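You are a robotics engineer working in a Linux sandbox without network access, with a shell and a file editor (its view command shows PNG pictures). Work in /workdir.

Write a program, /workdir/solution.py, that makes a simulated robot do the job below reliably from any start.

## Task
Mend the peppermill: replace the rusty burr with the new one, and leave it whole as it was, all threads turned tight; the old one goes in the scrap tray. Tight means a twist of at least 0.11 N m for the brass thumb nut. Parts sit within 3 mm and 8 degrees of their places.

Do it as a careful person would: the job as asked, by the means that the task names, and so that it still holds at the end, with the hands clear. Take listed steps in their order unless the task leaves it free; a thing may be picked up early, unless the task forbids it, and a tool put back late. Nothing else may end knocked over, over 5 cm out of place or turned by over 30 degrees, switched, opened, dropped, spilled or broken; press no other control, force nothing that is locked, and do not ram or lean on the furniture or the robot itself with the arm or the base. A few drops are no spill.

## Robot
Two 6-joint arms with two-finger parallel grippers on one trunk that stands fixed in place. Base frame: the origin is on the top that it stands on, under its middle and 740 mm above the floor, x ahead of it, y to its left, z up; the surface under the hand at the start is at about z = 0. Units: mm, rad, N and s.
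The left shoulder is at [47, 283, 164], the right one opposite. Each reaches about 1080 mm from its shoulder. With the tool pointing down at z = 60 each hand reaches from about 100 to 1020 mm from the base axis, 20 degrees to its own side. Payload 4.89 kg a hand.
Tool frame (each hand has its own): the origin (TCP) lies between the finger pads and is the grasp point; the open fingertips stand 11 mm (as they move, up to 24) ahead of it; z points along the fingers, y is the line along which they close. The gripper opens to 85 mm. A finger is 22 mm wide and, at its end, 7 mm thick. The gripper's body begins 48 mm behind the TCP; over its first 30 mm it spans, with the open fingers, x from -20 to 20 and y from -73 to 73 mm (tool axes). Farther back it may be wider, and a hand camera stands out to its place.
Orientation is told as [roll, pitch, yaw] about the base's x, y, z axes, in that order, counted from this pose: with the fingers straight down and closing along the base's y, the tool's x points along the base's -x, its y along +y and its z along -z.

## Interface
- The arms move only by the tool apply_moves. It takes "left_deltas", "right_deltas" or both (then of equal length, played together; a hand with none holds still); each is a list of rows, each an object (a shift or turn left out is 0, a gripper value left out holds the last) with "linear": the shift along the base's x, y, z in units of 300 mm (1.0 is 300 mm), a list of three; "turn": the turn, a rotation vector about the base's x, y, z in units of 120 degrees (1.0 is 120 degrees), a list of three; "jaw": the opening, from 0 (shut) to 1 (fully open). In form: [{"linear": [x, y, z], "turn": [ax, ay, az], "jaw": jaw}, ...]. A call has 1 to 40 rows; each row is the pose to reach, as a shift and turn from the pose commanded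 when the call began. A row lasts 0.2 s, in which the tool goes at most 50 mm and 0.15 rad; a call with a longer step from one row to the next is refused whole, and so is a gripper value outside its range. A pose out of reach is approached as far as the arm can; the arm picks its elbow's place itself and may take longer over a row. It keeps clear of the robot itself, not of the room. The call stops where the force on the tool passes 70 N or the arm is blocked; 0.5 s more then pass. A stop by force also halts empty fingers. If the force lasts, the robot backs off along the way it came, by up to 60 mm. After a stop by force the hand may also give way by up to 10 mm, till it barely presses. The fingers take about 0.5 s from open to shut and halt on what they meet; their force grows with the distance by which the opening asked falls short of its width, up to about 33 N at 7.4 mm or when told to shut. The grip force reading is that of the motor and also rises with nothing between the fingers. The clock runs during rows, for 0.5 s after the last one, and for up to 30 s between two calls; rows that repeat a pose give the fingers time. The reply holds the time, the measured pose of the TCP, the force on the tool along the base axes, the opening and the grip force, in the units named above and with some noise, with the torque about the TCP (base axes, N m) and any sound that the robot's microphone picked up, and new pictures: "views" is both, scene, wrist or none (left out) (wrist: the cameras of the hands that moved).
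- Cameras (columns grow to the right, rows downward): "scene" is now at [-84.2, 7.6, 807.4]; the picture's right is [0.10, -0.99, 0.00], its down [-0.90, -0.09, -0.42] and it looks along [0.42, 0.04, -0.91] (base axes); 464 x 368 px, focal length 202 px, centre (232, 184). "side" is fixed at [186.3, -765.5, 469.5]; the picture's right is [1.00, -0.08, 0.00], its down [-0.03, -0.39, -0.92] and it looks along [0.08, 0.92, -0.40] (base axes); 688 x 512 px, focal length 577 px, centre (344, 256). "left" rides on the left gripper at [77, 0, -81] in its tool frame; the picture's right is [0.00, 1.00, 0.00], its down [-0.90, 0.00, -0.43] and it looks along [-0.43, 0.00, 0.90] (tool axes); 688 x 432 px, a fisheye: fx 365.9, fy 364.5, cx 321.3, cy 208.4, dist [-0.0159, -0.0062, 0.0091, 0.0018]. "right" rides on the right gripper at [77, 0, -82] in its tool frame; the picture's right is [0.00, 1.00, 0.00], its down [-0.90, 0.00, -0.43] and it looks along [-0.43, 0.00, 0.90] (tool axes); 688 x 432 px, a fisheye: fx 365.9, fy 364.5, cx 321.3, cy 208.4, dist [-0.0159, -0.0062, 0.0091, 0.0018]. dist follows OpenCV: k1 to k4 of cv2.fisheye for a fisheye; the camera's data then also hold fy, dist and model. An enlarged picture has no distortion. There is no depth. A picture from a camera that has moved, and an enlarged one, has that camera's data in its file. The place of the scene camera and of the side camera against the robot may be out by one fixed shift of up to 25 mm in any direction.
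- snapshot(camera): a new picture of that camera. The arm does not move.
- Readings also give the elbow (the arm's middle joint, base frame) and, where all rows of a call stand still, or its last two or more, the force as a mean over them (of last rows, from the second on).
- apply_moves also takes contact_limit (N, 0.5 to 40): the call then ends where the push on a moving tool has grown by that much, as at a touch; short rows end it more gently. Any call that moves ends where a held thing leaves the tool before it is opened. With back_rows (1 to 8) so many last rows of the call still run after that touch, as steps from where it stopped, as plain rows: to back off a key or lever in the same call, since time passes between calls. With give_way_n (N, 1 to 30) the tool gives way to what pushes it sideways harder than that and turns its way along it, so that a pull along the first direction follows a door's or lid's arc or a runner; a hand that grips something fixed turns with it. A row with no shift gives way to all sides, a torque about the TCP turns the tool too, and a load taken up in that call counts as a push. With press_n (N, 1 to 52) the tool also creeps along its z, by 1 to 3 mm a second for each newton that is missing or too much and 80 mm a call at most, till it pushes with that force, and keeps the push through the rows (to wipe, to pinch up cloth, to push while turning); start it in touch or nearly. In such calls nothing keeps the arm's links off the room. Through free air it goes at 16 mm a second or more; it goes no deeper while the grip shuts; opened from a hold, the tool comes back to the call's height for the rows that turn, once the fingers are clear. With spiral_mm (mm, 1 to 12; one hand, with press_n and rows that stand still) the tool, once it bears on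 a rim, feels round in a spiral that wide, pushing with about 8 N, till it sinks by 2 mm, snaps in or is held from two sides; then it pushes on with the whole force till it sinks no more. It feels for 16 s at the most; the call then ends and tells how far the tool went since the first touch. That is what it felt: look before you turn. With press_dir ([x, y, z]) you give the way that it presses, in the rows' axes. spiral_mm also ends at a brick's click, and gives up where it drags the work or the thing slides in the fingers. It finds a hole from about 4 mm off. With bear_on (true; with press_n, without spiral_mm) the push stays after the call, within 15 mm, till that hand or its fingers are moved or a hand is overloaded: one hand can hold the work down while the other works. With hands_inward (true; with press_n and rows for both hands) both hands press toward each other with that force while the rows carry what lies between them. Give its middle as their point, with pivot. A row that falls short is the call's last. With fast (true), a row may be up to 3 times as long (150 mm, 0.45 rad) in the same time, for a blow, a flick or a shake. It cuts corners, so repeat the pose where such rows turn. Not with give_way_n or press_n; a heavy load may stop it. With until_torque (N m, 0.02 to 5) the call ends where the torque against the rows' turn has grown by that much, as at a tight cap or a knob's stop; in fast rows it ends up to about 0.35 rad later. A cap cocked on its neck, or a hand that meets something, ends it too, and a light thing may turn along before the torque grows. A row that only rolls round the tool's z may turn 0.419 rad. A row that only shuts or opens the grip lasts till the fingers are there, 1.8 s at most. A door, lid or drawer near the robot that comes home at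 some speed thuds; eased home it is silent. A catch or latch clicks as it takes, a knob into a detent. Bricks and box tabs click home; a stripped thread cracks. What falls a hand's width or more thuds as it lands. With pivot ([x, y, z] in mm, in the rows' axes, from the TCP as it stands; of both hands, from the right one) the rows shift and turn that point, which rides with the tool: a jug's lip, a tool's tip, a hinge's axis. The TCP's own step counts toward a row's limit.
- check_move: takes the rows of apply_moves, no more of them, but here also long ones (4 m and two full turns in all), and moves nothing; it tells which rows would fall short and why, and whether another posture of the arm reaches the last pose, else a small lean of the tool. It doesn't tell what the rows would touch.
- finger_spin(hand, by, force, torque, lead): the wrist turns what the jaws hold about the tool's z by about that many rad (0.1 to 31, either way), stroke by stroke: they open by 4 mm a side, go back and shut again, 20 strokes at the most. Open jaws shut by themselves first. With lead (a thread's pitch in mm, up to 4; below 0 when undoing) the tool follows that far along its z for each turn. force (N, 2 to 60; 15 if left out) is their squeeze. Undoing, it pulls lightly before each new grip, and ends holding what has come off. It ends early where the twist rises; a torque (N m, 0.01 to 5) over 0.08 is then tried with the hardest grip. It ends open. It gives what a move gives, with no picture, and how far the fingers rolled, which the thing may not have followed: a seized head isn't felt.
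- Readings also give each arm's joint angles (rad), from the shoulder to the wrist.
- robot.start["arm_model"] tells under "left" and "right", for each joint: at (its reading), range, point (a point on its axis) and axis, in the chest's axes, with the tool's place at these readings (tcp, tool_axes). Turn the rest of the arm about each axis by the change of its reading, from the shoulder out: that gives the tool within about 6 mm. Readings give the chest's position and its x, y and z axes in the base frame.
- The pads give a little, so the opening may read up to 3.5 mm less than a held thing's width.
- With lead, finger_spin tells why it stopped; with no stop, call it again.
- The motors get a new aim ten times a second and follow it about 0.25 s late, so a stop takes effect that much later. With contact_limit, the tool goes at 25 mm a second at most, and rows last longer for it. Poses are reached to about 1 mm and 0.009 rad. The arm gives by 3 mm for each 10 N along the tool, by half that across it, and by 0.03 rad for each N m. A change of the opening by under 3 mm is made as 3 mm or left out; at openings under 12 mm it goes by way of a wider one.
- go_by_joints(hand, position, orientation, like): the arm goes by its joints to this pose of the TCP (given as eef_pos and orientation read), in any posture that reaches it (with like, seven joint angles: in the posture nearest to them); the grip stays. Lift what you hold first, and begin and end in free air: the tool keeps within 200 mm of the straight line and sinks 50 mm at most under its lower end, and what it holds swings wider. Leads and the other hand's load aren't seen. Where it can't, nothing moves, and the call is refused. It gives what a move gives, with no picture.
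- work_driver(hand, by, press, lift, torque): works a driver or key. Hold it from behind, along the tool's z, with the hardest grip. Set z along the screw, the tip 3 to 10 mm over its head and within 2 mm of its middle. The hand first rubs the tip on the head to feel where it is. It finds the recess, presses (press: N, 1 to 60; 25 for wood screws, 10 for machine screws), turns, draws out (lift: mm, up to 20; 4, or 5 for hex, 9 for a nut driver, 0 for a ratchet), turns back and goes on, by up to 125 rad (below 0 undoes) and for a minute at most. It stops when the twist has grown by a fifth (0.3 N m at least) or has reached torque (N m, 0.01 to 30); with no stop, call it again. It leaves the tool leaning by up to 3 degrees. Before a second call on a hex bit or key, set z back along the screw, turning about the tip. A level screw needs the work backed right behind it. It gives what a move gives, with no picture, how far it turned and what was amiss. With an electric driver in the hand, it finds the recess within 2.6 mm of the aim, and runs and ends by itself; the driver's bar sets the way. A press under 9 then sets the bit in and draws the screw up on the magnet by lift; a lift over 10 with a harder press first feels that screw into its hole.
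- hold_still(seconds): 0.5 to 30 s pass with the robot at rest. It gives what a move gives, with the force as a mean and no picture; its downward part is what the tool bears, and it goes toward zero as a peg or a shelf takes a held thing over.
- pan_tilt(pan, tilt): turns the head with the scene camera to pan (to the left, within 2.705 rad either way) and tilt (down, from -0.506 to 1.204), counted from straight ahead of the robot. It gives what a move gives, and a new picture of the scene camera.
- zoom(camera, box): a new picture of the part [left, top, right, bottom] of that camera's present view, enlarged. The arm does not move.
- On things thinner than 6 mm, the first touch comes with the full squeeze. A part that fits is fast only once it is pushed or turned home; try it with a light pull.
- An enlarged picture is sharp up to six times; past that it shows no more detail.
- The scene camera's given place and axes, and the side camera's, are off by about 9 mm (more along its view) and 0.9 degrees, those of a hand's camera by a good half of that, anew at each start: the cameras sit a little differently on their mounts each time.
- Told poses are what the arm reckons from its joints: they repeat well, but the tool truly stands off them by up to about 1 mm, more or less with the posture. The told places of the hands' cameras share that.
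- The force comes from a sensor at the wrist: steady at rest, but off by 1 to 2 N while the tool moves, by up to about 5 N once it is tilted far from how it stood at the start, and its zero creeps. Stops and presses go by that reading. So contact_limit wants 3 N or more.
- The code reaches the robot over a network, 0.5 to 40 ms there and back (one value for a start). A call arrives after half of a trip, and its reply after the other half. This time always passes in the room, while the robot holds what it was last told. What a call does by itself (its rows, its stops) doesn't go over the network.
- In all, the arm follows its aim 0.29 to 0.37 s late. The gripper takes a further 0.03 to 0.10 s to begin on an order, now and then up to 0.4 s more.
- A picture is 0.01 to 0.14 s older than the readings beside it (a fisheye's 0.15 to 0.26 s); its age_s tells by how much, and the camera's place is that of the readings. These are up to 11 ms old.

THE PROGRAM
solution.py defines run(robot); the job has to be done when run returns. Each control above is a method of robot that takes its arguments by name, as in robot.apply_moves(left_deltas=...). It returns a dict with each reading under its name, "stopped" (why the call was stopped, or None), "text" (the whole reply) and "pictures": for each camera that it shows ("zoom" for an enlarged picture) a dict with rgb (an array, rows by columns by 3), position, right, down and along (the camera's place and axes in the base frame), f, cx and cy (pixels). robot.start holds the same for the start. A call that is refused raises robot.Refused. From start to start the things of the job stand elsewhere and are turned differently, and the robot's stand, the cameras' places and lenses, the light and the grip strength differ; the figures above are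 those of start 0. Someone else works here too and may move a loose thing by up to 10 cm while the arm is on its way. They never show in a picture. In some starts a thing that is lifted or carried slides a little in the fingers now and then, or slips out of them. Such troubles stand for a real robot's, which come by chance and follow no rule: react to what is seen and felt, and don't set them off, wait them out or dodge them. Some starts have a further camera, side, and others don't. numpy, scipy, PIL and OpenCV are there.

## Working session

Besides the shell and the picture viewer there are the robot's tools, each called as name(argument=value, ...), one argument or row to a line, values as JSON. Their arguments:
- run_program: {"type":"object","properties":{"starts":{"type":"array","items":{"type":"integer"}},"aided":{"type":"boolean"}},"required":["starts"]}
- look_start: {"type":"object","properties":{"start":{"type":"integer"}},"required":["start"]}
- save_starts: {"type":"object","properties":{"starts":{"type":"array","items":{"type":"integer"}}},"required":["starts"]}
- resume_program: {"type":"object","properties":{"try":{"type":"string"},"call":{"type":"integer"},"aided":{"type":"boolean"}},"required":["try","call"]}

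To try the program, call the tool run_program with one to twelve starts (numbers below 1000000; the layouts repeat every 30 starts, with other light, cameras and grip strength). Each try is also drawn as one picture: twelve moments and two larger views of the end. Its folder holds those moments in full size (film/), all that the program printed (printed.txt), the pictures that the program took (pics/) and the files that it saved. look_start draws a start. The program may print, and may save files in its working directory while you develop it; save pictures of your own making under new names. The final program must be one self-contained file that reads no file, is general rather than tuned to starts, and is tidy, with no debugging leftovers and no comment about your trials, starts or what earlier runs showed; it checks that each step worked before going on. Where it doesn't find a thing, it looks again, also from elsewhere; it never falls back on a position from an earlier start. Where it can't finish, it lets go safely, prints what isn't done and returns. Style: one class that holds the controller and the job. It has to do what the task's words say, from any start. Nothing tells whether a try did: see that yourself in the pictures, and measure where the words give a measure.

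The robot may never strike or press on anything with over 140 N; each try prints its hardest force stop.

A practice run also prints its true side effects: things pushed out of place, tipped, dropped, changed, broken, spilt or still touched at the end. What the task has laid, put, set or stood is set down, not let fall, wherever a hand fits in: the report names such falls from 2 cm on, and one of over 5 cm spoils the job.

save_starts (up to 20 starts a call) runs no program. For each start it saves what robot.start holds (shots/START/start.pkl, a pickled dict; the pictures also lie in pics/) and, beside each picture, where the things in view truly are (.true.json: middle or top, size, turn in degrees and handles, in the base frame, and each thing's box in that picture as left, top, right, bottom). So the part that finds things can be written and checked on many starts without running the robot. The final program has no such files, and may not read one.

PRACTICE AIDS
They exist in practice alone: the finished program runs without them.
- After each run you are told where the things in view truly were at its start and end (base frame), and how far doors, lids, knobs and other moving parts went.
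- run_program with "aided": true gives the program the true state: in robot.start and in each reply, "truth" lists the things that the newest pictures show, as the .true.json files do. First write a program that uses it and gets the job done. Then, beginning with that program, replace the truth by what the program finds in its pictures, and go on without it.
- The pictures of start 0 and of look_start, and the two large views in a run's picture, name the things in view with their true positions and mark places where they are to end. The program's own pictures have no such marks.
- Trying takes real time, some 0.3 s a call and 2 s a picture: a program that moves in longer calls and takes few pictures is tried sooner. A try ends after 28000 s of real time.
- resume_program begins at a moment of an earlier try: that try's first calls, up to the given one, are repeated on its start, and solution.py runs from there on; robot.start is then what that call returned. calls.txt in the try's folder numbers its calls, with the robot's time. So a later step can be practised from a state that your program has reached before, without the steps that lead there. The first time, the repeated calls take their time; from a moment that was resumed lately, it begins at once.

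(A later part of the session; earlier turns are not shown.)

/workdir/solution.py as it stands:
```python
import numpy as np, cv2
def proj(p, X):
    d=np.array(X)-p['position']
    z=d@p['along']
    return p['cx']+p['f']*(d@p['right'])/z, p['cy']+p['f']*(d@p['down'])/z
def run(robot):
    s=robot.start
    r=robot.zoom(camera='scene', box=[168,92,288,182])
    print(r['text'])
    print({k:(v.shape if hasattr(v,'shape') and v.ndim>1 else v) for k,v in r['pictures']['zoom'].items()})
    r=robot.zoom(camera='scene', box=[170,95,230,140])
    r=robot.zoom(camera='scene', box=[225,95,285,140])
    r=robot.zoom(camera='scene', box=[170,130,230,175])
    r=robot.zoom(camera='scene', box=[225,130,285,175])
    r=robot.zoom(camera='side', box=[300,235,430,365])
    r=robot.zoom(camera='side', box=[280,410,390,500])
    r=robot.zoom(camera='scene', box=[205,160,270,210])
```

```bash
cd /workdir; ls runs/003_start0 runs/003_start0/pics; cat runs/003_start0/calls.txt; python3 -c "
import cv2, numpy as np, glob
f=sorted(glob.glob('runs/003_start0/pics/*zoom*.png')); print(f)
ims=[cv2.imread(x) for x in f]; print([i.shape for i in ims])
a=[cv2.resize(i,(696,522),interpolation=cv2.INTER_CUBIC) for i in ims[1:5]]
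cv2.imwrite('v/a.png',np.vstack([np.hstack(a[:2]),np.hstack(a[2:])]))
a=[cv2.resize(i,(int(i.shape[1]*600/i.shape[0]),600),interpolation=cv2.INTER_CUBIC) for i in ims[5:]]
cv2.imwrite('v/b.png',np.hstack(a))
"
```

```text
runs/003_start0:
calls.txt
film
film.png
pics
printed.txt
solution.py

runs/003_start0/pics:
000_left.json
000_left.png
000_right.json
000_right.png
000_scene.json
000_scene.png
000_side.json
000_side.png
001_zoom.json
001_zoom.png
002_zoom.json
002_zoom.png
003_zoom.json
003_zoom.png
004_zoom.json
004_zoom.png
005_zoom.json
005_zoom.png
006_zoom.json
006_zoom.png
007_zoom.json
007_zoom.png
008_zoom.json
008_zoom.png
1 0.1 s zoom
2 0.1 s zoom
3 0.1 s zoom
4 0.1 s zoom
5 0.2 s zoom
6 0.2 s zoom
7 0.2 s zoom
8 0.3 s zoom
['runs/003_start0/pics/001_zoom.png', 'runs/003_start0/pics/002_zoom.png', 'runs/003_start0/pics/003_zoom.png', 'runs/003_start0/pics/004_zoom.png', 'runs/003_start0/pics/005_zoom.png', 'runs/003_start0/pics/006_zoom.png', 'runs/003_start0/pics/007_zoom.png', 'runs/003_start0/pics/008_zoom.png']
[(368, 464, 3), (368, 464, 3), (368, 464, 3), (368, 464, 3), (368, 464, 3), (512, 688, 3), (512, 688, 3), (368, 464, 3)]
```

View /workdir/v/a.png

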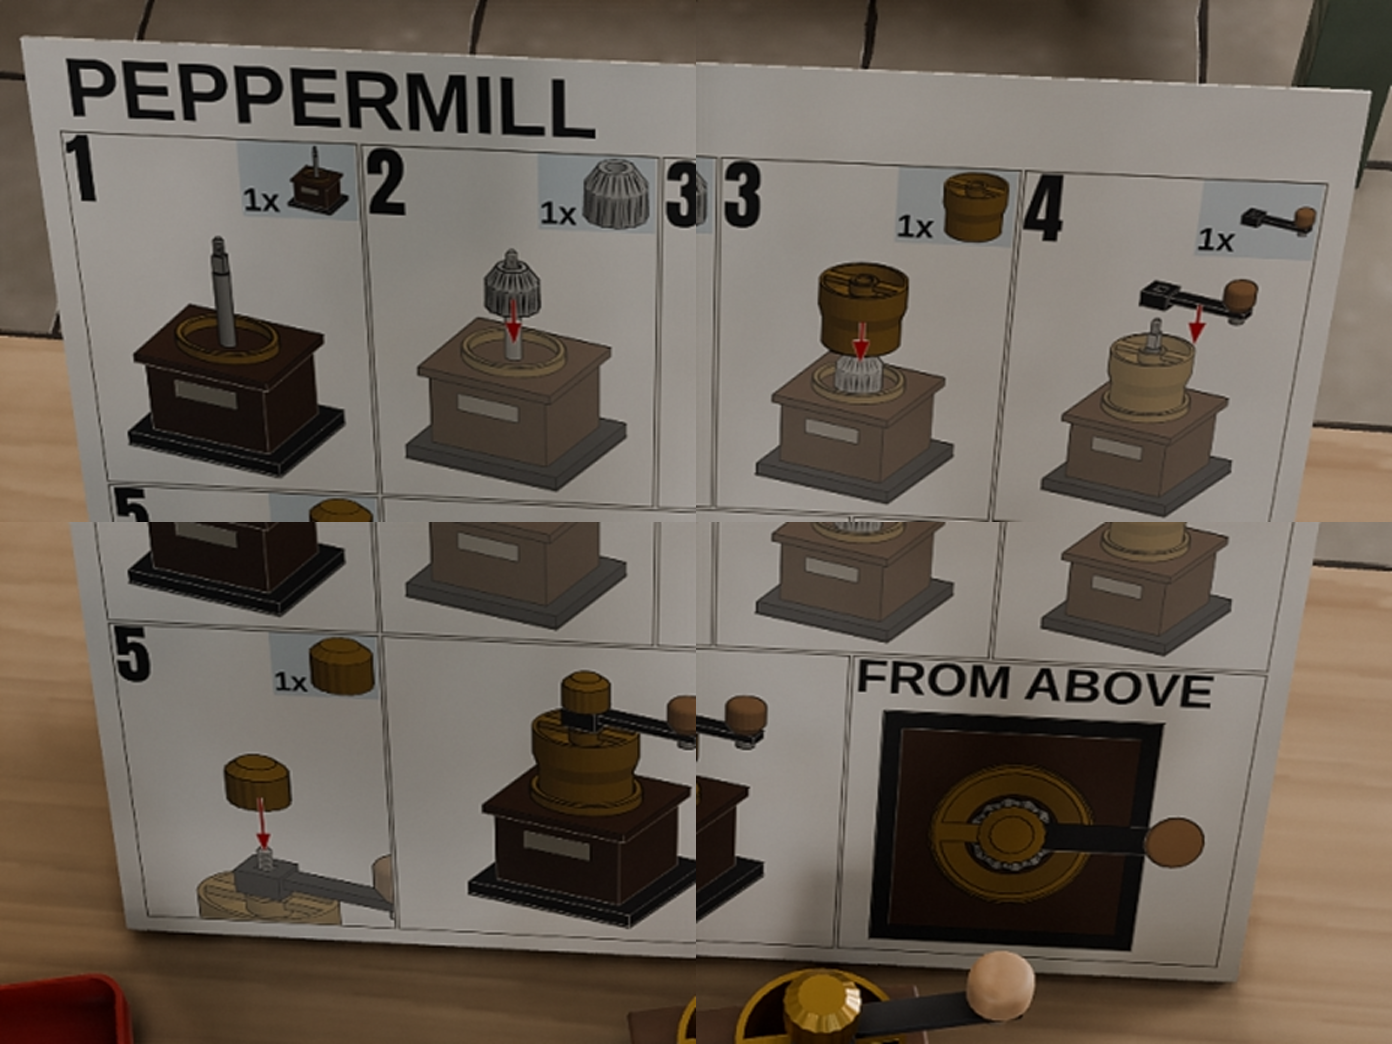

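View /workdir/v/b.png

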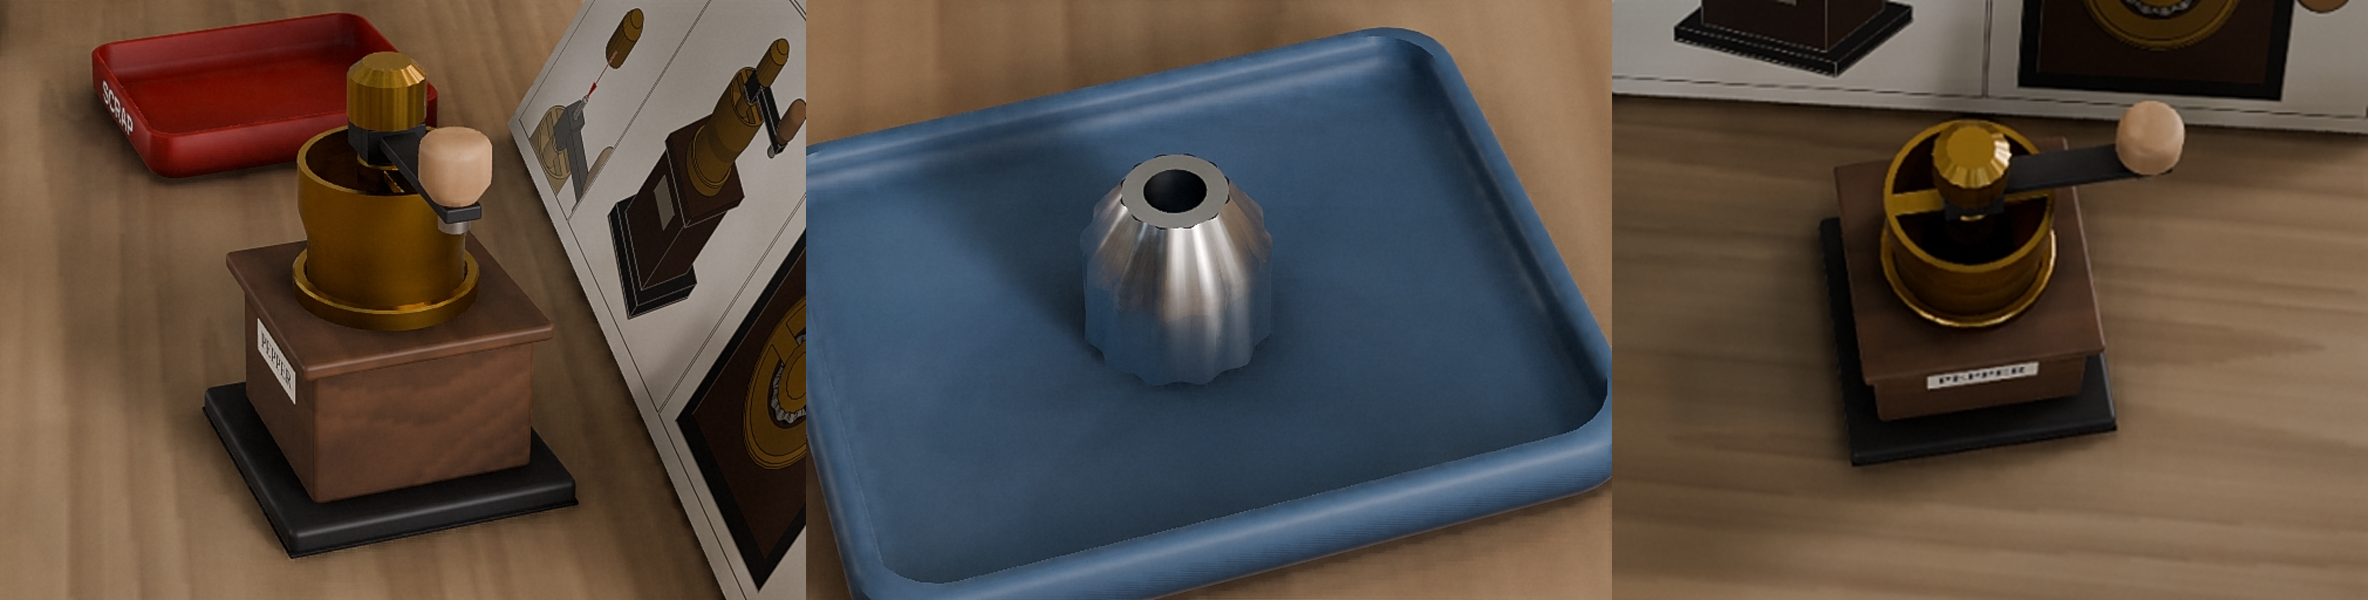

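```bash
cd /workdir; cat > base.py <<'E'
import numpy as np, cv2, pickle
from scipy.spatial.transform import Rotation as Rot
DOWN = np.diag([-1.0, 1.0, -1.0])
def tool_rot(yaw, pitch=0.0, roll=0.0):
    return Rot.from_euler('xyz', [roll, pitch, yaw]).as_matrix() @ DOWN
class Base:
    def __init__(self, robot):
        self.robot = robot
        self.r = robot.start
        self.truth = {}
        self.log = []
        self.note(robot.start)
    def note(self, r):
        if 'right_eef_pos' in r: self.r = r
        t = r.get('truth') or []
        if isinstance(t, dict): t = t.get('things', [])
        for x in t: self.truth[x['name']] = x
        return r
    def pos(self, hand='right'): return np.array(self.r[hand + '_eef_pos'], float)
    def rot(self, hand='right'): return Rot.from_euler('xyz', self.r[hand + '_orientation']).as_matrix() @ DOWN
    def brief(self, tag, hand='right'):
        r = self.r
        print(tag, 't', r['clock'], r[hand+'_eef_pos'], r[hand+'_orientation'], 'F', r[hand+'_wrist_force'], 'M', r[hand+'_moment'], 'gap', r[hand+'_finger_gap'], r[hand+'_grip_force'], 'stop', r['stopped'])
    def move(self, pos=None, R=None, jaw=None, hand='right', step=40.0, turn=0.13, hold=0, **kw):
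        d = np.zeros(3) if pos is None else np.array(pos, float) - self.pos(hand)
        w = np.zeros(3) if R is None else Rot.from_matrix(R @ self.rot(hand).T).as_rotvec()
        n = int(max(1, np.ceil(np.linalg.norm(d) / step), np.ceil(np.linalg.norm(w) / turn)))
        n = min(n, 40 - hold)
        rows = []
        for s in list(np.arange(1, n + 1) / n) + [1.0] * hold:
            row = {'linear': list(d * s / 300), 'turn': list(w * s / np.radians(120))}
            if jaw is not None: row['jaw'] = jaw / 85.0
            rows.append(row)
        return self.note(self.robot.apply_moves(**{hand + '_deltas': rows}, **kw))
    def snap(self, cam='right'):
        return self.note(self.robot.snapshot(camera=cam))['pictures'][cam]
    def zoom(self, cam, box):
        return self.note(self.robot.zoom(camera=cam, box=[int(b) for b in box]))['pictures']['zoom']
def project(p, X):
    d = np.atleast_2d(X) - p['position']
    x, y, z = d @ p['right'], d @ p['down'], d @ p['along']
    if p.get('model') == 'fisheye':
        r = np.hypot(x, y) + 1e-9; th = np.arctan2(r, z); k = p['dist']
        td = th * (1 + k[0]*th**2 + k[1]*th**4 + k[2]*th**6 + k[3]*th**8)
        return np.c_[p['cx'] + p['f'] * td * x / r, p['cy'] + p['fy'] * td * y / r]
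    return np.c_[p['cx'] + p['f'] * x / z, p['cy'] + p.get('fy', p['f']) * y / z]
E
cat > e1.py <<'E'
def run(robot):
    b = Base(robot)
    print(robot.start.get('truth'))
    m = np.array(b.truth['peppermill body']['centre']); 
    b.move([400, 520, 400], hand='left'); b.brief('left', 'left')
    b.move([m[0], m[1], 385]); b.brief('over')
    b.move([m[0], m[1], 230], tool_rot(0)); b.brief('down')
    print(b.r['text'])
    p = b.snap(); print(b.r['text'])
    u, v = project(p, [m[0], m[1], 120])[0]
    z = b.zoom('right', [u-172, v-108, u+172, v+108]); print({k: (x.shape if hasattr(x,'shape') and x.ndim>1 else x) for k, x in z.items()})
    b.move([m[0], m[1], 180], tool_rot(0)); b.brief('down')
    b.move([m[0], m[1], 180], tool_rot(0)); b.brief('down')
    b.move([m[0], m[1], 180], tool_rot(0)); b.brief('down')
    p = b.snap(); b.snap('scene'); b.snap('side')
    b.move([m[0], m[1], 175], jaw=40, hold=3); b.brief('jaw')
    b.snap()
    b.move([m[0], m[1], 153], step=8); b.brief('low')
    b.snap(); b.zoom('side', [280,180,450,350])
    b.move(jaw=0, hold=3); b.brief('shut'); print(b.r['text'])
    b.snap(); b.zoom('side', [280,180,450,350])
    r = b.note(robot.finger_spin(hand='right', by=-6.28, force=30, lead=-1.0)); print(r['text'])
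    b.snap(); b.zoom('side', [280,180,450,350])
    print(b.truth)
E
cat base.py e1.py > solution.py
```

```text
(no output)
```

run_program(
  starts=[0],
  aided=true,
)

```text
start 0: the program ran to its end; ended at 40 s after 22 calls; force stops 0; side effects: none; picture: runs/004_start0/film.png
truly, at the start (base frame, mm): peppermill body middle [276.0, 10.0, 69.0], turned -76.0 degrees; new burr middle [212.0, -262.0, 19.0], turned -77.0 degrees; brass hopper middle [276.0, 10.0, 89.0], turned -76.0 degrees; mill crank middle [283.0, -19.0, 130.0], turned -76.0 degrees; brass thumb nut middle [276.0, 10.0, 137.0], turned -76.0 degrees; rusty burr middle [276.0, 10.0, 79.0], turned -76.0 degrees; mill scrap top [253.0, 302.0, 4.0], turned -76.0 degrees; peppermill leaflet middle [461.0, 65.0, 133.0], turned -88.0 degrees
truly, at the end (base frame, mm): peppermill body middle [276.0, 10.0, 69.0], turned -76.0 degrees; new burr middle [212.0, -262.0, 19.0], turned -77.0 degrees; brass hopper middle [276.0, 10.0, 89.0], turned -76.0 degrees; mill crank middle [284.0, -20.0, 128.0], turned -75.0 degrees; brass thumb nut middle [276.0, 10.0, 137.0], turned -75.0 degrees; rusty burr middle [276.0, 10.0, 79.0], turned -76.0 degrees; mill scrap top [253.0, 302.0, 4.0], turned -76.0 degrees; peppermill leaflet middle [461.0, 65.0, 133.0], turned -88.0 degrees; blue spares tray middle [212.0, -262.0, 6.0], turned -77.0 degrees; scrap tray middle [253.0, 302.0, 11.0], turned -76.0 degrees
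, -3.84]
chest position: [-0.0, 0.1, 164.0]
chest axes: [[1.0, 0.0, 0.0], [0.0, 1.0, 0.0], [0.0, 0.0, 1.0]]
head pan, tilt: [0.099, 1.14]
clock: 40.3
left_eef_pos: [399.5, 520.0, 400.1]
left_orientation: [-0.004, 0.0, 0.0]
left_wrist_force: [0.0, -0.6, 0.3]
left_mean force: [0.01, -0.54, 0.22]
left_moment: [0.05, -0.03, 0.02]
left_finger_gap: 85.1
left_grip_force: 0.1
left_joint angles: [-0.677, -0.374, 0.0, 1.731, 1.356, 1.567, -0.677]
left_elbow: [-57.0, 317.0, 559.9]
right_eef_pos: [275.2, 10.5, 153.3]
right_orientation: [-0.004, 0.003, 3.142]
right_wrist_force: [-0.8, 0.0, -0.2]
right_mean force: [-0.52, -0.15, -0.19]
right_moment: [-0.01, -0.12, -0.01]
right_finger_gap: 37.6
right_grip_force: 0.1
right_joint angles: [0.824, 0.047, 0.0, 2.04, 2.093, 1.571, -2.316]
right_elbow: [67.9, -401.0, 589.0]
chest position: [-0.0, 0.1, 164.0]
chest axes: [[1.0, 0.0, 0.0], [0.0, 1.0, 0.0], [0.0, 0.0, 1.0]]
head pan, tilt: [0.099, 1.14]
fingers rolled: -6.283
strokes: 3
{'peppermill body': {'name': 'peppermill body', 'centre': [276.0, 10.0, 69.0], 'size': [100.0, 100.0, 137.0], 'yaw': -76.0, 'tilt': 0, 'foot_top_z': [0.0, 137.0]}, 'new burr': {'name': 'new burr', 'centre': [212.0, -262.0, 19.0], 'size': [32.0, 32.0, 27.0], 'yaw': -77.0, 'tilt': 0, 'foot_top_z': [5.0, 32.0]}, 'brass hopper': {'name': 'brass hopper', 'centre': [276.0, 10.0, 89.0], 'size': [58.0, 58.0, 48.0], 'yaw': -76.0, 'tilt': 0, 'foot_top_z': [65.0, 113.0]}, 'mill crank': {'name': 'mill crank', 'centre': [284.0, -20.0, 128.0], 'size': [81.0, 22.0, 30.0], 'yaw': -75.0, 'tilt': 4, 'foot_top_z': [110.0, 146.0]}, 'brass thumb nut': {'name': 'brass thumb nut', 'centre': [276.0, 10.0, 137.0], 'size': [25.0, 25.0, 19.0], 'yaw': -75.0, 'tilt': 0, 'foot_top_z': [128.0, 147.0]}, 'rusty burr': {'name': 'rusty burr', 'centre':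 [276.0, 10.0, 79.0], 'size': [32.0, 32.0, 27.0], 'yaw': -76.0, 'tilt': 0, 'foot_top_z': [65.0, 92.0]}, 'mill scrap': {'name': 'mill scrap', 'top': [253.0, 302.0, 4.0], 'size': [104.0, 124.0], 'yaw': -76.0}, 'peppermill leaflet': {'name': 'peppermill leaflet', 'centre': [461.0, 65.0, 133.0], 'size': [420.0, 193.0, 265.0], 'yaw': -88.0, 'tilt': 0, 'foot_top_z': [0.0, 265.0]}, 'blue spares tray': {'name': 'blue spares tray', 'centre': [212.0, -262.0, 6.0], 'size': [110.0, 130.0, 12.0], 'yaw': -77.0, 'tilt': 0, 'foot_top_z': [0.0, 12.0]}, 'scrap tray': {'name': 'scrap tray', 'centre': [253.0, 302.0, 11.0], 'size': [110.0, 130.0, 22.0], 'yaw': -76.0, 'tilt': 0, 'foot_top_z': [0.0, 22.0]}}
```

```bash
cd /workdir; grep -E '^(left |over|down|jaw|low|shut|\{.pos)' runs/004_start0/printed.txt; cat runs/004_start0/calls.txt; ls runs/004_start0/pics/*.png; cat > mont.py <<'E'
import sys, cv2, numpy as np, glob
# usage: mont.py out cols height files...
out, cols, h = sys.argv[1], int(sys.argv[2]), int(sys.argv[3])
fs = sys.argv[4:]
ims = [cv2.imread(f) for f in fs]
ims = [cv2.resize(i, (int(i.shape[1]*h/i.shape[0]), h), interpolation=cv2.INTER_AREA if i.shape[0]>h else cv2.INTER_CUBIC) for i in ims]
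for i, f in zip(ims, fs): cv2.putText(i, f.split('/')[-1][:-4], (4, 14), 0, 0.45, (0,255,255), 1)
w = max(i.shape[1] for i in ims)
ims = [np.pad(i, ((0,0),(0,w-i.shape[1]),(0,0))) for i in ims]
while len(ims) % cols: ims.append(np.zeros_like(ims[0]))
cv2.imwrite(out, np.vstack([np.hstack(ims[k:k+cols]) for k in range(0, len(ims), cols)]))
E
python3 mont.py v/a.png 3 432 $(ls runs/004_start0/pics/*.png | tail -12)
```

```text
left t 2.5 [399.2, 519.9, 400.0] [-0.007, -0.003, 0.0] F [0.3, -0.5, 0.0] M [0.04, 0.03, 0.01] gap 85.1 0.0 stop None
over t 5.0 [275.8, 10.1, 385.1] [-0.004, 0.0, 0.0] F [-0.2, -0.5, 0.3] M [0.08, -0.03, 0.0] gap 85.1 0.0 stop None
down t 6.5 [276.2, 9.9, 229.5] [-0.002, 0.002, 0.0] F [-1.2, 0.3, 0.4] M [-0.05, -0.19, -0.01] gap 85.1 0.1 stop None
{'position': array([199. ,  10.2, 310.3]), 'right': array([-0.001 ,  1.    , -0.0015]), 'down': array([0.9034, 0.0015, 0.4289]), 'along': array([ 4.289e-01, -9.000e-04, -9.034e-01]), 'f': 640.3, 'cx': 344.6, 'cy': 389.2, 'age_s': 0.209, 'rgb': (688, 688, 3)}
down t 7.7 [275.8, 9.9, 181.0] [0.007, 0.002, 0.0] F [-0.7, 0.4, 0.2] M [-0.06, -0.13, 0.01] gap 85.1 0.0 stop None
down t 8.6 [276.1, 10.1, 180.0] [0.0, 0.002, 0.0] F [-0.8, 0.2, -0.2] M [-0.02, -0.13, 0.0] gap 85.1 0.0 stop None
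down t 9.5 [276.1, 10.0, 179.9] [0.0, -0.007, 0.0] F [-1.3, 0.2, 0.1] M [-0.04, -0.2, 0.0] gap 85.1 0.0 stop None
jaw t 11.0 [275.6, 9.9, 174.9] [0.0, -0.007, 0.0] F [-0.9, 0.4, 0.1] M [-0.07, -0.15, 0.0] gap 40.1 0.1 stop None
low t 12.4 [275.9, 10.1, 153.0] [0.0, -0.007, 0.0] F [-1.0, 0.2, 0.6] M [-0.02, -0.15, 0.01] gap 40.1 0.0 stop None
shut t 14.1 [275.8, 10.5, 153.1] [0.002, -0.007, 0.0] F [-1.4, 2.2, 0.3] M [0.0, -0.13, 0.0] gap 23.9 32.8 stop None
1 2.5 s apply_moves
2 5.0 s apply_moves
3 6.5 s apply_moves
4 6.5 s snapshot
5 6.6 s zoom
6 7.7 s apply_moves
7 8.6 s apply_moves
8 9.5 s apply_moves
9 9.5 s snapshot
10 9.5 s snapshot
11 9.5 s snapshot
12 11.0 s apply_moves
13 11.1 s snapshot
14 12.4 s apply_moves
15 12.4 s snapshot
16 12.4 s zoom
17 14.1 s apply_moves
18 14.1 s snapshot
19 14.2 s zoom
20 40.3 s finger_spin
21 40.4 s snapshot
22 40.4 s zoom
runs/004_start0/pics/000_left.png
runs/004_start0/pics/000_right.png
runs/004_start0/pics/000_scene.png
runs/004_start0/pics/000_side.png
runs/004_start0/pics/005_right.png
runs/004_start0/pics/006_zoom.png
runs/004_start0/pics/010_right.png
runs/004_start0/pics/011_scene.png
runs/004_start0/pics/012_side.png
runs/004_start0/pics/014_right.png
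runs/004_start0/pics/016_right.png
runs/004_start0/pics/017_zoom.png
runs/004_start0/pics/019_right.png
runs/004_start0/pics/020_zoom.png
runs/004_start0/pics/023_right.png
runs/004_start0/pics/024_zoom.png
```

View /workdir/v/a.png

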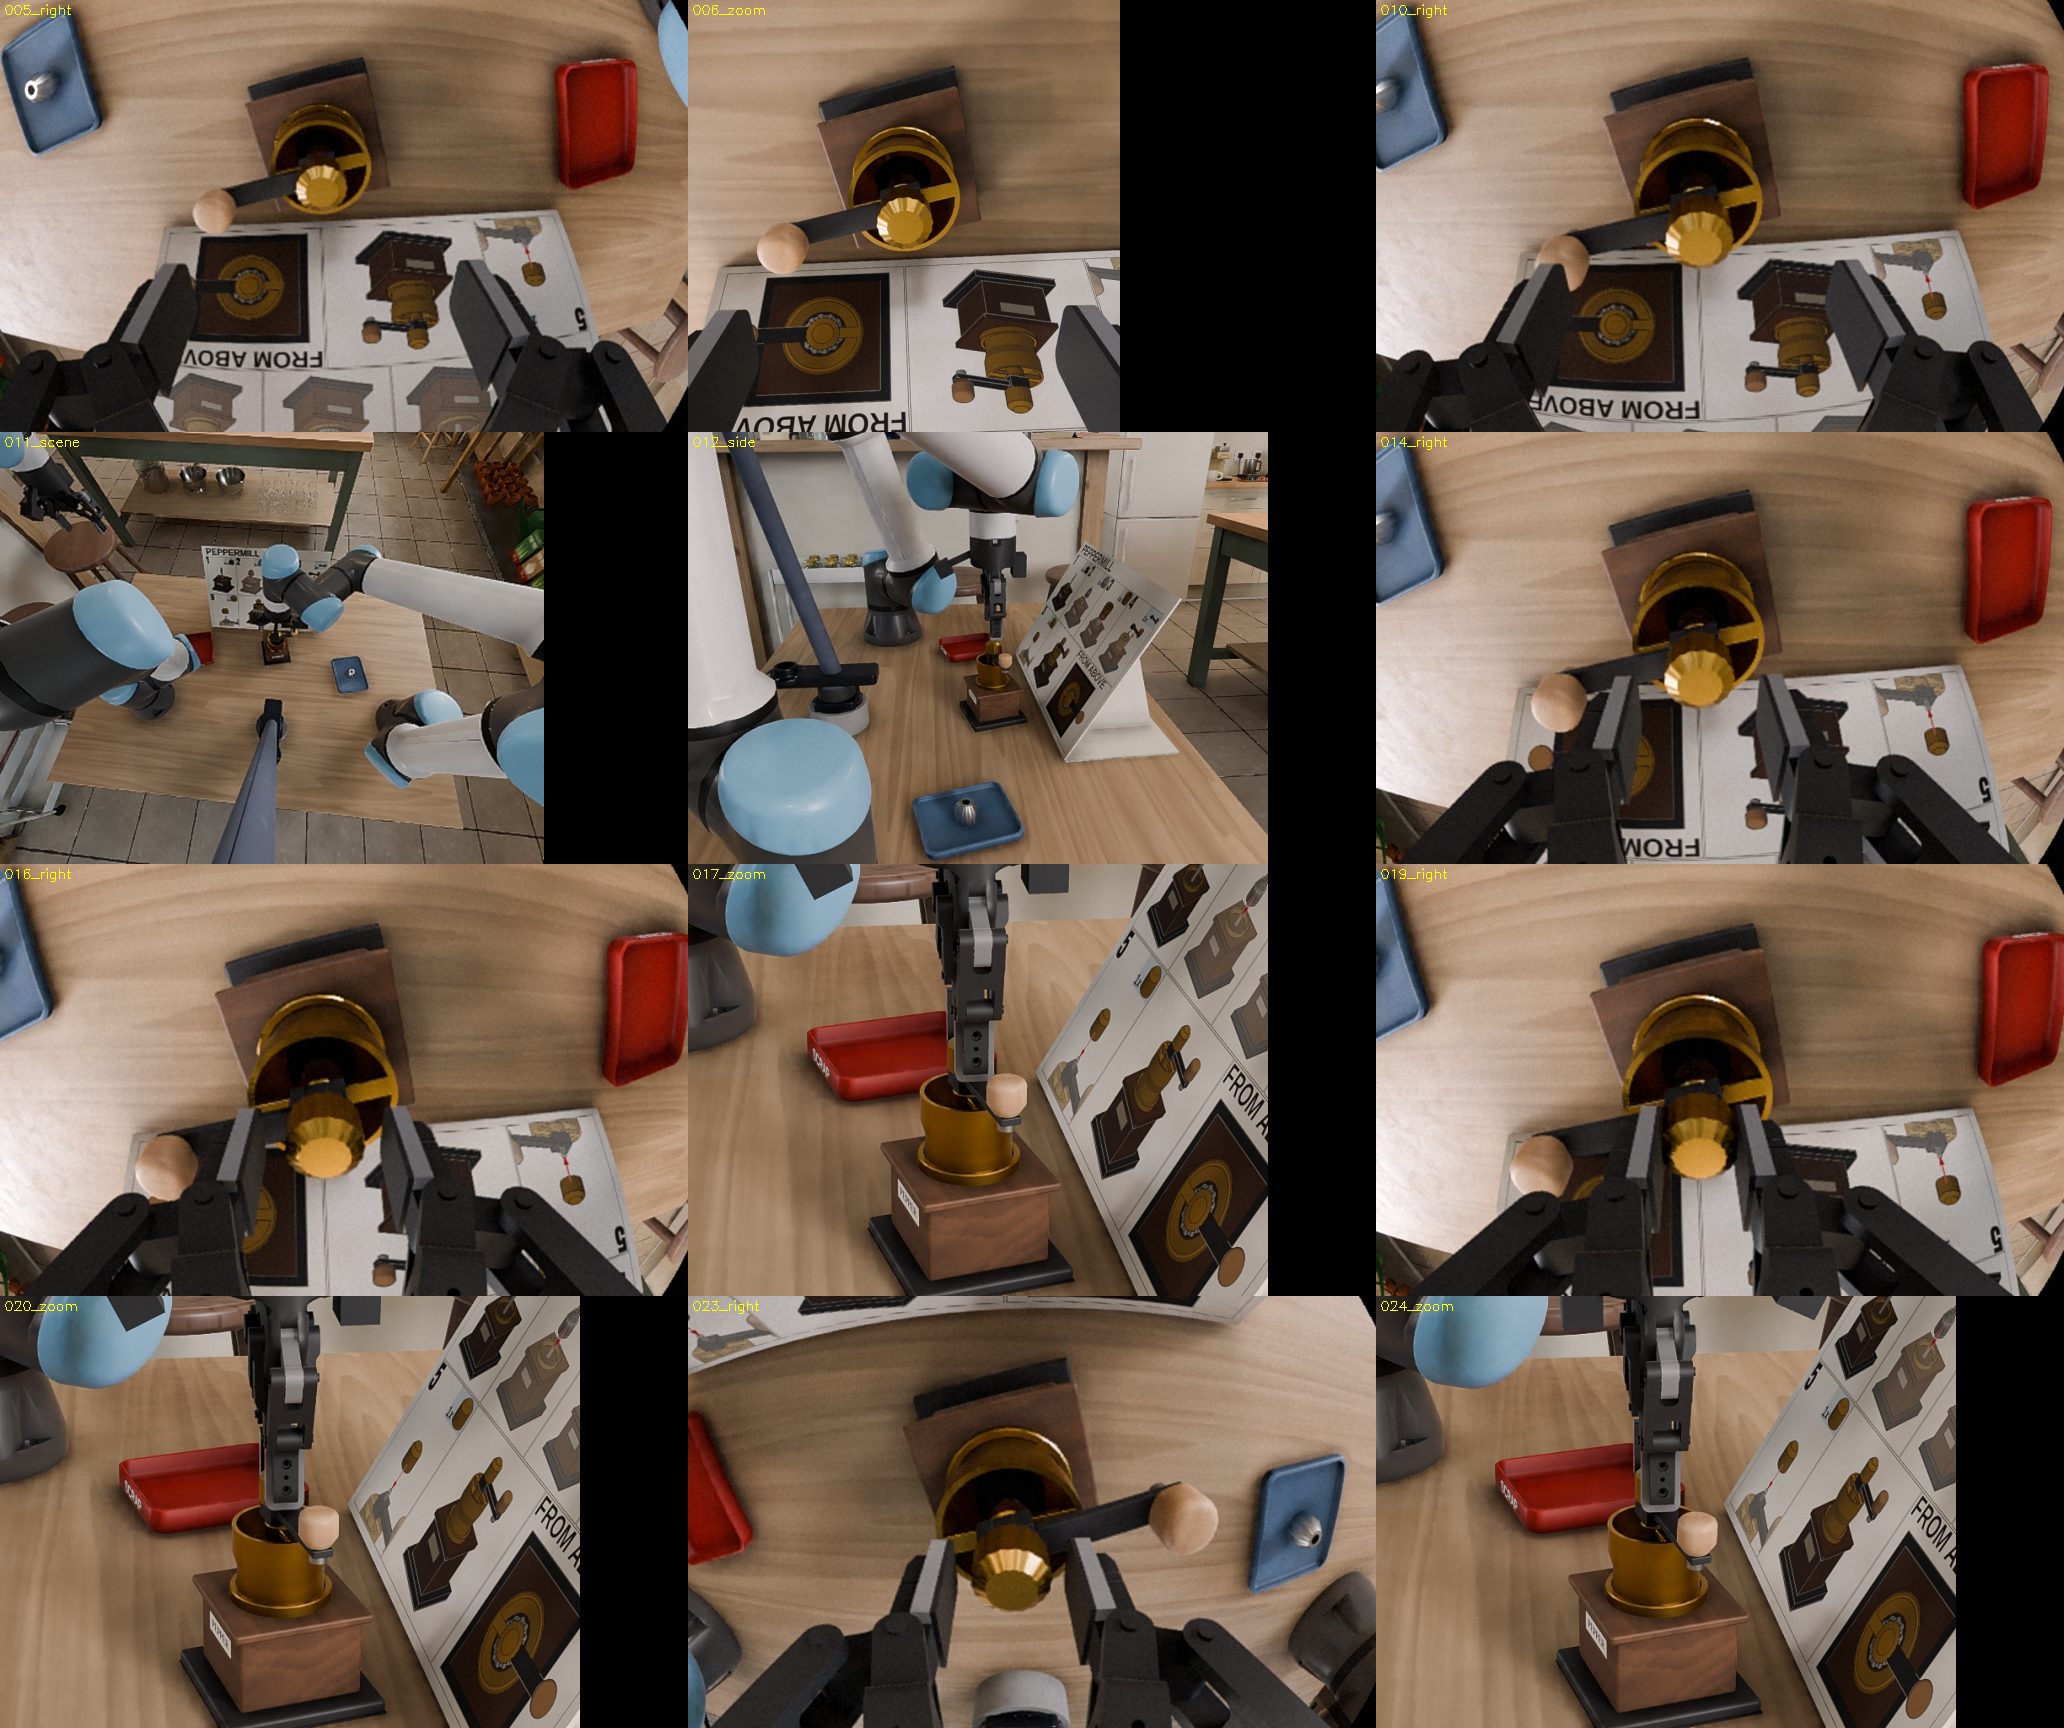

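```bash
cd /workdir; cat > e2.py <<'E'
def run(robot):
    b = Base(robot)
    def T(*names):
        for n in names:
            t = b.truth.get(n); print('   ', n, t and (t['centre'], t['yaw'], t['tilt'], t['foot_top_z']))
    for k in range(4):
        r = b.note(robot.finger_spin(hand='right', by=-12.56, force=30, lead=-1.0)); b.brief('spin'); print(r['text'].split('head pan')[1]); print({k: v for k, v in r.items() if not k.startswith(('left', 'right', 'text', 'truth', 'chest'))})
        b.snap(); T('brass thumb nut', 'mill crank', 'peppermill body')
        if r['right_grip_force'] > 3: break
    b.zoom('side', [280,180,450,350])
    b.move(b.pos() + [0, 0, 30], step=8); b.brief('lift')
    b.snap(); T('brass thumb nut', 'mill crank', 'peppermill body')
    b.zoom('side', [320,220,410,310])
E
cat base.py e2.py > solution.py
```

```text
(no output)
```

resume_program(
  try="runs/004_start0",
  call=20,
  aided=true,
)

```text
start 0: the program ran to its end; ended at 323 s after 12 calls; force stops 0; side effects: none; picture: runs/005_start0/film.png
truly, at the start (base frame, mm): peppermill body middle [276.0, 10.0, 69.0], turned -76.0 degrees; new burr middle [212.0, -262.0, 19.0], turned -77.0 degrees; brass hopper middle [276.0, 10.0, 89.0], turned -76.0 degrees; mill crank middle [283.0, -19.0, 130.0], turned -76.0 degrees; brass thumb nut middle [276.0, 10.0, 137.0], turned -76.0 degrees; rusty burr middle [276.0, 10.0, 79.0], turned -76.0 degrees; mill scrap top [253.0, 302.0, 4.0], turned -76.0 degrees; peppermill leaflet middle [461.0, 65.0, 133.0], turned -88.0 degrees
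truly, at the end (base frame, mm): peppermill body middle [274.0, 9.0, 69.0], turned -76.0 degrees; new burr middle [212.0, -262.0, 19.0], turned -77.0 degrees; brass hopper middle [274.0, 9.0, 89.0], turned -76.0 degrees; mill crank middle [281.0, -21.0, 128.0], turned -76.0 degrees; brass thumb nut middle [274.0, 9.0, 142.0], turned 0.0 degrees; rusty burr middle [274.0, 9.0, 79.0], turned -76.0 degrees; mill scrap top [253.0, 302.0, 4.0], turned -76.0 degrees; peppermill leaflet middle [461.0, 65.0, 133.0], turned -88.0 degrees; blue spares tray middle [212.0, -262.0, 6.0], turned -77.0 degrees; scrap tray middle [253.0, 302.0, 11.0], turned -76.0 degrees
spin t 103.9 [275.2, 10.1, 155.6] [-0.003, -0.007, 3.126] F [-0.3, -0.1, -0.2] M [0.02, -0.05, -0.01] gap 37.6 0.0 stop None
, tilt: [0.099, 1.14]
fingers rolled: -12.566
strokes: 5
{'stopped': None, 'clock': 103.9, 'head pan, tilt': [0.099, 1.14], 'fingers rolled': -12.566, 'strokes': 5, 'pictures': {}}
    brass thumb nut ([276.0, 10.0, 139.0], -76.0, 0, [130.0, 149.0])
    mill crank ([283.0, -20.0, 128.0], -76.0, 5, [109.0, 146.0])
    peppermill body ([276.0, 10.0, 69.0], -76.0, 0, [0.0, 137.0])
spin t 167.0 [275.4, 10.3, 156.7] [0.01, -0.012, 3.121] F [0.1, 0.0, -0.6] M [0.01, 0.0, -0.02] gap 37.6 0.0 stop None
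, tilt: [0.099, 1.14]
fingers rolled: -12.566
strokes: 5
{'stopped': None, 'clock': 167.0, 'head pan, tilt': [0.099, 1.14], 'fingers rolled': -12.566, 'strokes': 5, 'pictures': {}}
    brass thumb nut ([275.0, 10.0, 141.0], -76.0, 0, [132.0, 151.0])
    mill crank ([283.0, -20.0, 128.0], -76.0, 5, [109.0, 146.0])
    peppermill body ([275.0, 10.0, 69.0], -76.0, 0, [0.0, 137.0])
spin t 241.3 [275.8, 9.8, 159.1] [0.012, 0.016, 1.63] F [-0.7, 0.2, 0.1] M [-0.02, -0.12, 0.0] gap 37.6 0.1 stop None
, tilt: [0.099, 1.14]
fingers rolled: -11.048
strokes: 6
{'stopped': None, 'clock': 241.3, 'head pan, tilt': [0.099, 1.14], 'fingers rolled': -11.048, 'strokes': 6, 'pictures': {}}
    brass thumb nut ([275.0, 9.0, 142.0], 167.0, 0, [133.0, 152.0])
    mill crank ([282.0, -21.0, 128.0], -76.0, 5, [109.0, 146.0])
    peppermill body ([275.0, 9.0, 69.0], -76.0, 0, [0.0, 137.0])
spin t 321.8 [274.0, 9.2, 160.0] [-0.014, -0.003, -0.831] F [-0.5, -0.5, 0.2] M [0.08, -0.06, -0.02] gap 37.6 0.0 stop None
, tilt: [0.099, 1.14]
fingers rolled: -7.802
strokes: 8
{'stopped': None, 'clock': 321.8, 'head pan, tilt': [0.099, 1.14], 'fingers rolled': -7.802, 'strokes': 8, 'pictures': {}}
    brass thumb nut ([274.0, 9.0, 142.0], 0.0, 0, [133.0, 152.0])
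    mill crank ([281.0, -21.0, 128.0], -76.0, 5, [109.0, 146.0])
    peppermill body ([274.0, 9.0, 69.0], -76.0, 0, [0.0, 137.0])
lift t 323.4 [273.9, 8.9, 190.6] [-0.014, -0.003, -0.831] F [-0.5, 0.2, -0.7] M [-0.01, -0.07, -0.04] gap 37.6 0.0 stop None
    brass thumb nut ([274.0, 9.0, 142.0], 0.0, 0, [133.0, 152.0])
    mill crank ([281.0, -21.0, 128.0], -76.0, 5, [109.0, 146.0])
    peppermill body ([274.0, 9.0, 69.0], -76.0, 0, [0.0, 137.0])
```

```bash
cd /workdir; cat runs/005_start0/calls.txt | tail -14; cat > e3.py <<'E'
def run(robot):
    b = Base(robot)
    def T(*names):
        for n in names:
            t = b.truth.get(n); print('   ', n, t and (t['centre'], t['yaw'], t['tilt'], t['foot_top_z']))
    def look(X, half=60):
        p = b.snap(); u, v = project(p, X)[0]
        b.zoom('right', [u-half, v-half, u+half, v+half])
    m = np.array([274.3, 9, 0.])
    yaw = np.radians(14)
    b.move(m + [0, 0, 159], tool_rot(yaw)); b.brief('at')
    b.move(jaw=0, hold=2); b.brief('shut')
    for k in range(4):
        b.move(b.pos() + [0, 0, 2], step=1, hold=2); b.brief('up')
    b.move(b.pos() + [0, 0, 30], step=8); b.brief('up')
    look(m + [0, 0, 130], 70); T('brass thumb nut', 'mill crank', 'peppermill body')
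    b.zoom('side', [320,210,410,300])
    # park the nut
    q = np.array([220, -130, 0.])
    b.move(q + [0, 0, 195]); b.move(q + [0, 0, 36]); b.brief('over park')
    b.move(q + [0, 0, 20], step=2, contact_limit=4); b.brief('touch'); print(b.r['text'].split('head pan')[1])
    b.move(jaw=45, hold=1); b.move(q + [0, 0, 80]); look(q + [0, 0, 10]); T('brass thumb nut')
    b.move(q + [0, 0, 200]); b.move(m + [0, 0, 200], jaw=85); look(m + [0, 0, 125], 50)
    b.move(m + [70, 0, 180], tool_rot(yaw)); look(m + [0, 0, 125], 50)
    b.move(m + [0, 0, 200], tool_rot(yaw + 1.57)); look(m + [0, 0, 125], 80)
    b.zoom('side', [330,230,400,300])
E
cat base.py e3.py > solution.py
```

```text
19 14.2 s zoom
20 40.3 s finger_spin
21 103.9 s finger_spin
22 103.9 s snapshot
23 167.0 s finger_spin
24 167.0 s snapshot
25 241.3 s finger_spin
26 241.3 s snapshot
27 321.8 s finger_spin
28 321.9 s snapshot
29 321.9 s zoom
30 323.4 s apply_moves
31 323.4 s snapshot
32 323.5 s zoom
```

resume_program(
  try="runs/005_start0",
  call=27,
  aided=true,
)

```text
start 0: the program ran to its end; ended at 348 s after 28 calls; force stops 0; side effects: none; picture: runs/006_start0/film.png
truly, at the start (base frame, mm): peppermill body middle [276.0, 10.0, 69.0], turned -76.0 degrees; new burr middle [212.0, -262.0, 19.0], turned -77.0 degrees; brass hopper middle [276.0, 10.0, 89.0], turned -76.0 degrees; mill crank middle [283.0, -19.0, 130.0], turned -76.0 degrees; brass thumb nut middle [276.0, 10.0, 137.0], turned -76.0 degrees; rusty burr middle [276.0, 10.0, 79.0], turned -76.0 degrees; mill scrap top [253.0, 302.0, 4.0], turned -76.0 degrees; peppermill leaflet middle [461.0, 65.0, 133.0], turned -88.0 degrees
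truly, at the end (base frame, mm): peppermill body middle [274.0, 9.0, 69.0], turned -76.0 degrees; new burr middle [212.0, -262.0, 19.0], turned -77.0 degrees; brass hopper middle [274.0, 9.0, 89.0], turned -76.0 degrees; mill crank middle [281.0, -21.0, 128.0], turned -76.0 degrees; brass thumb nut middle [220.0, -130.0, 10.0], turned 0.0 degrees; rusty burr middle [274.0, 9.0, 79.0], turned -76.0 degrees; mill scrap top [253.0, 302.0, 4.0], turned -76.0 degrees; peppermill leaflet middle [461.0, 65.0, 133.0], turned -88.0 degrees; blue spares tray middle [212.0, -262.0, 6.0], turned -77.0 degrees; scrap tray middle [253.0, 302.0, 11.0], turned -76.0 degrees
at t 324.3 [274.8, 8.8, 159.2] [0.003, 0.0, 0.244] F [-0.2, -0.5, 0.2] M [0.07, -0.03, -0.03] gap 37.6 0.1 stop None
shut t 325.8 [274.5, 9.0, 159.4] [0.003, 0.0, 0.244] F [-1.7, 1.3, 1.1] M [-0.02, -0.1, -0.01] gap 23.9 33.1 stop None
up t 327.3 [274.4, 9.1, 161.1] [0.003, 0.0, 0.244] F [-0.2, -0.1, -1.2] M [0.02, -0.06, -0.02] gap 23.9 32.4 stop None
up t 328.8 [274.4, 9.2, 162.8] [0.003, 0.0, 0.244] F [-0.5, -0.1, -1.1] M [0.01, -0.09, -0.01] gap 23.9 32.5 stop None
up t 330.3 [274.4, 9.3, 164.7] [0.003, 0.0, 0.244] F [-0.3, -0.1, -1.3] M [0.01, -0.06, -0.03] gap 23.9 32.8 stop None
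up t 331.8 [274.5, 9.4, 167.4] [0.003, 0.0, 0.244] F [-0.2, 0.0, -0.8] M [0.0, -0.03, -0.03] gap 23.9 32.8 stop None
up t 333.3 [274.1, 9.2, 197.1] [0.003, 0.0, 0.244] F [-0.2, -0.2, -0.7] M [0.03, -0.03, -0.03] gap 23.9 32.6 stop None
    brass thumb nut ([274.0, 9.0, 180.0], 0.0, 0, [171.0, 190.0])
    mill crank ([281.0, -21.0, 128.0], -76.0, 5, [109.0, 146.0])
    peppermill body ([274.0, 9.0, 69.0], -76.0, 0, [0.0, 137.0])
over park t 336.4 [219.5, -129.8, 36.6] [0.0, 0.0, 0.244] F [-0.3, 0.0, -0.5] M [0.01, -0.05, -0.02] gap 23.9 32.5 stop None
touch t 338.5 [220.7, -130.3, 26.4] [0.0, 0.0, 0.244] F [-1.2, -0.7, 0.7] M [0.1, -0.19, 0.0] gap 23.9 32.6 stop stopped in row 8 (right hand): the force on the tool changed by as much as was asked; the commanded pose now lies on the row's line, as far along as the tool got
, tilt: [0.099, 1.14]
stopped in row 8 (right hand): the force on the tool changed by as much as was asked; the commanded pose now lies on the row's line, as far along as the tool got
    brass thumb nut ([220.0, -130.0, 10.0], 0.0, 0, [0.0, 19.0])
```

```bash
cd /workdir; python3 mont.py v/a.png 4 480 $(ls runs/006_start0/pics/*zoom.png | tail -7) $(ls runs/006_start0/pics/*right.png | tail -5 | head -1)
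```

```text
(no output)
```

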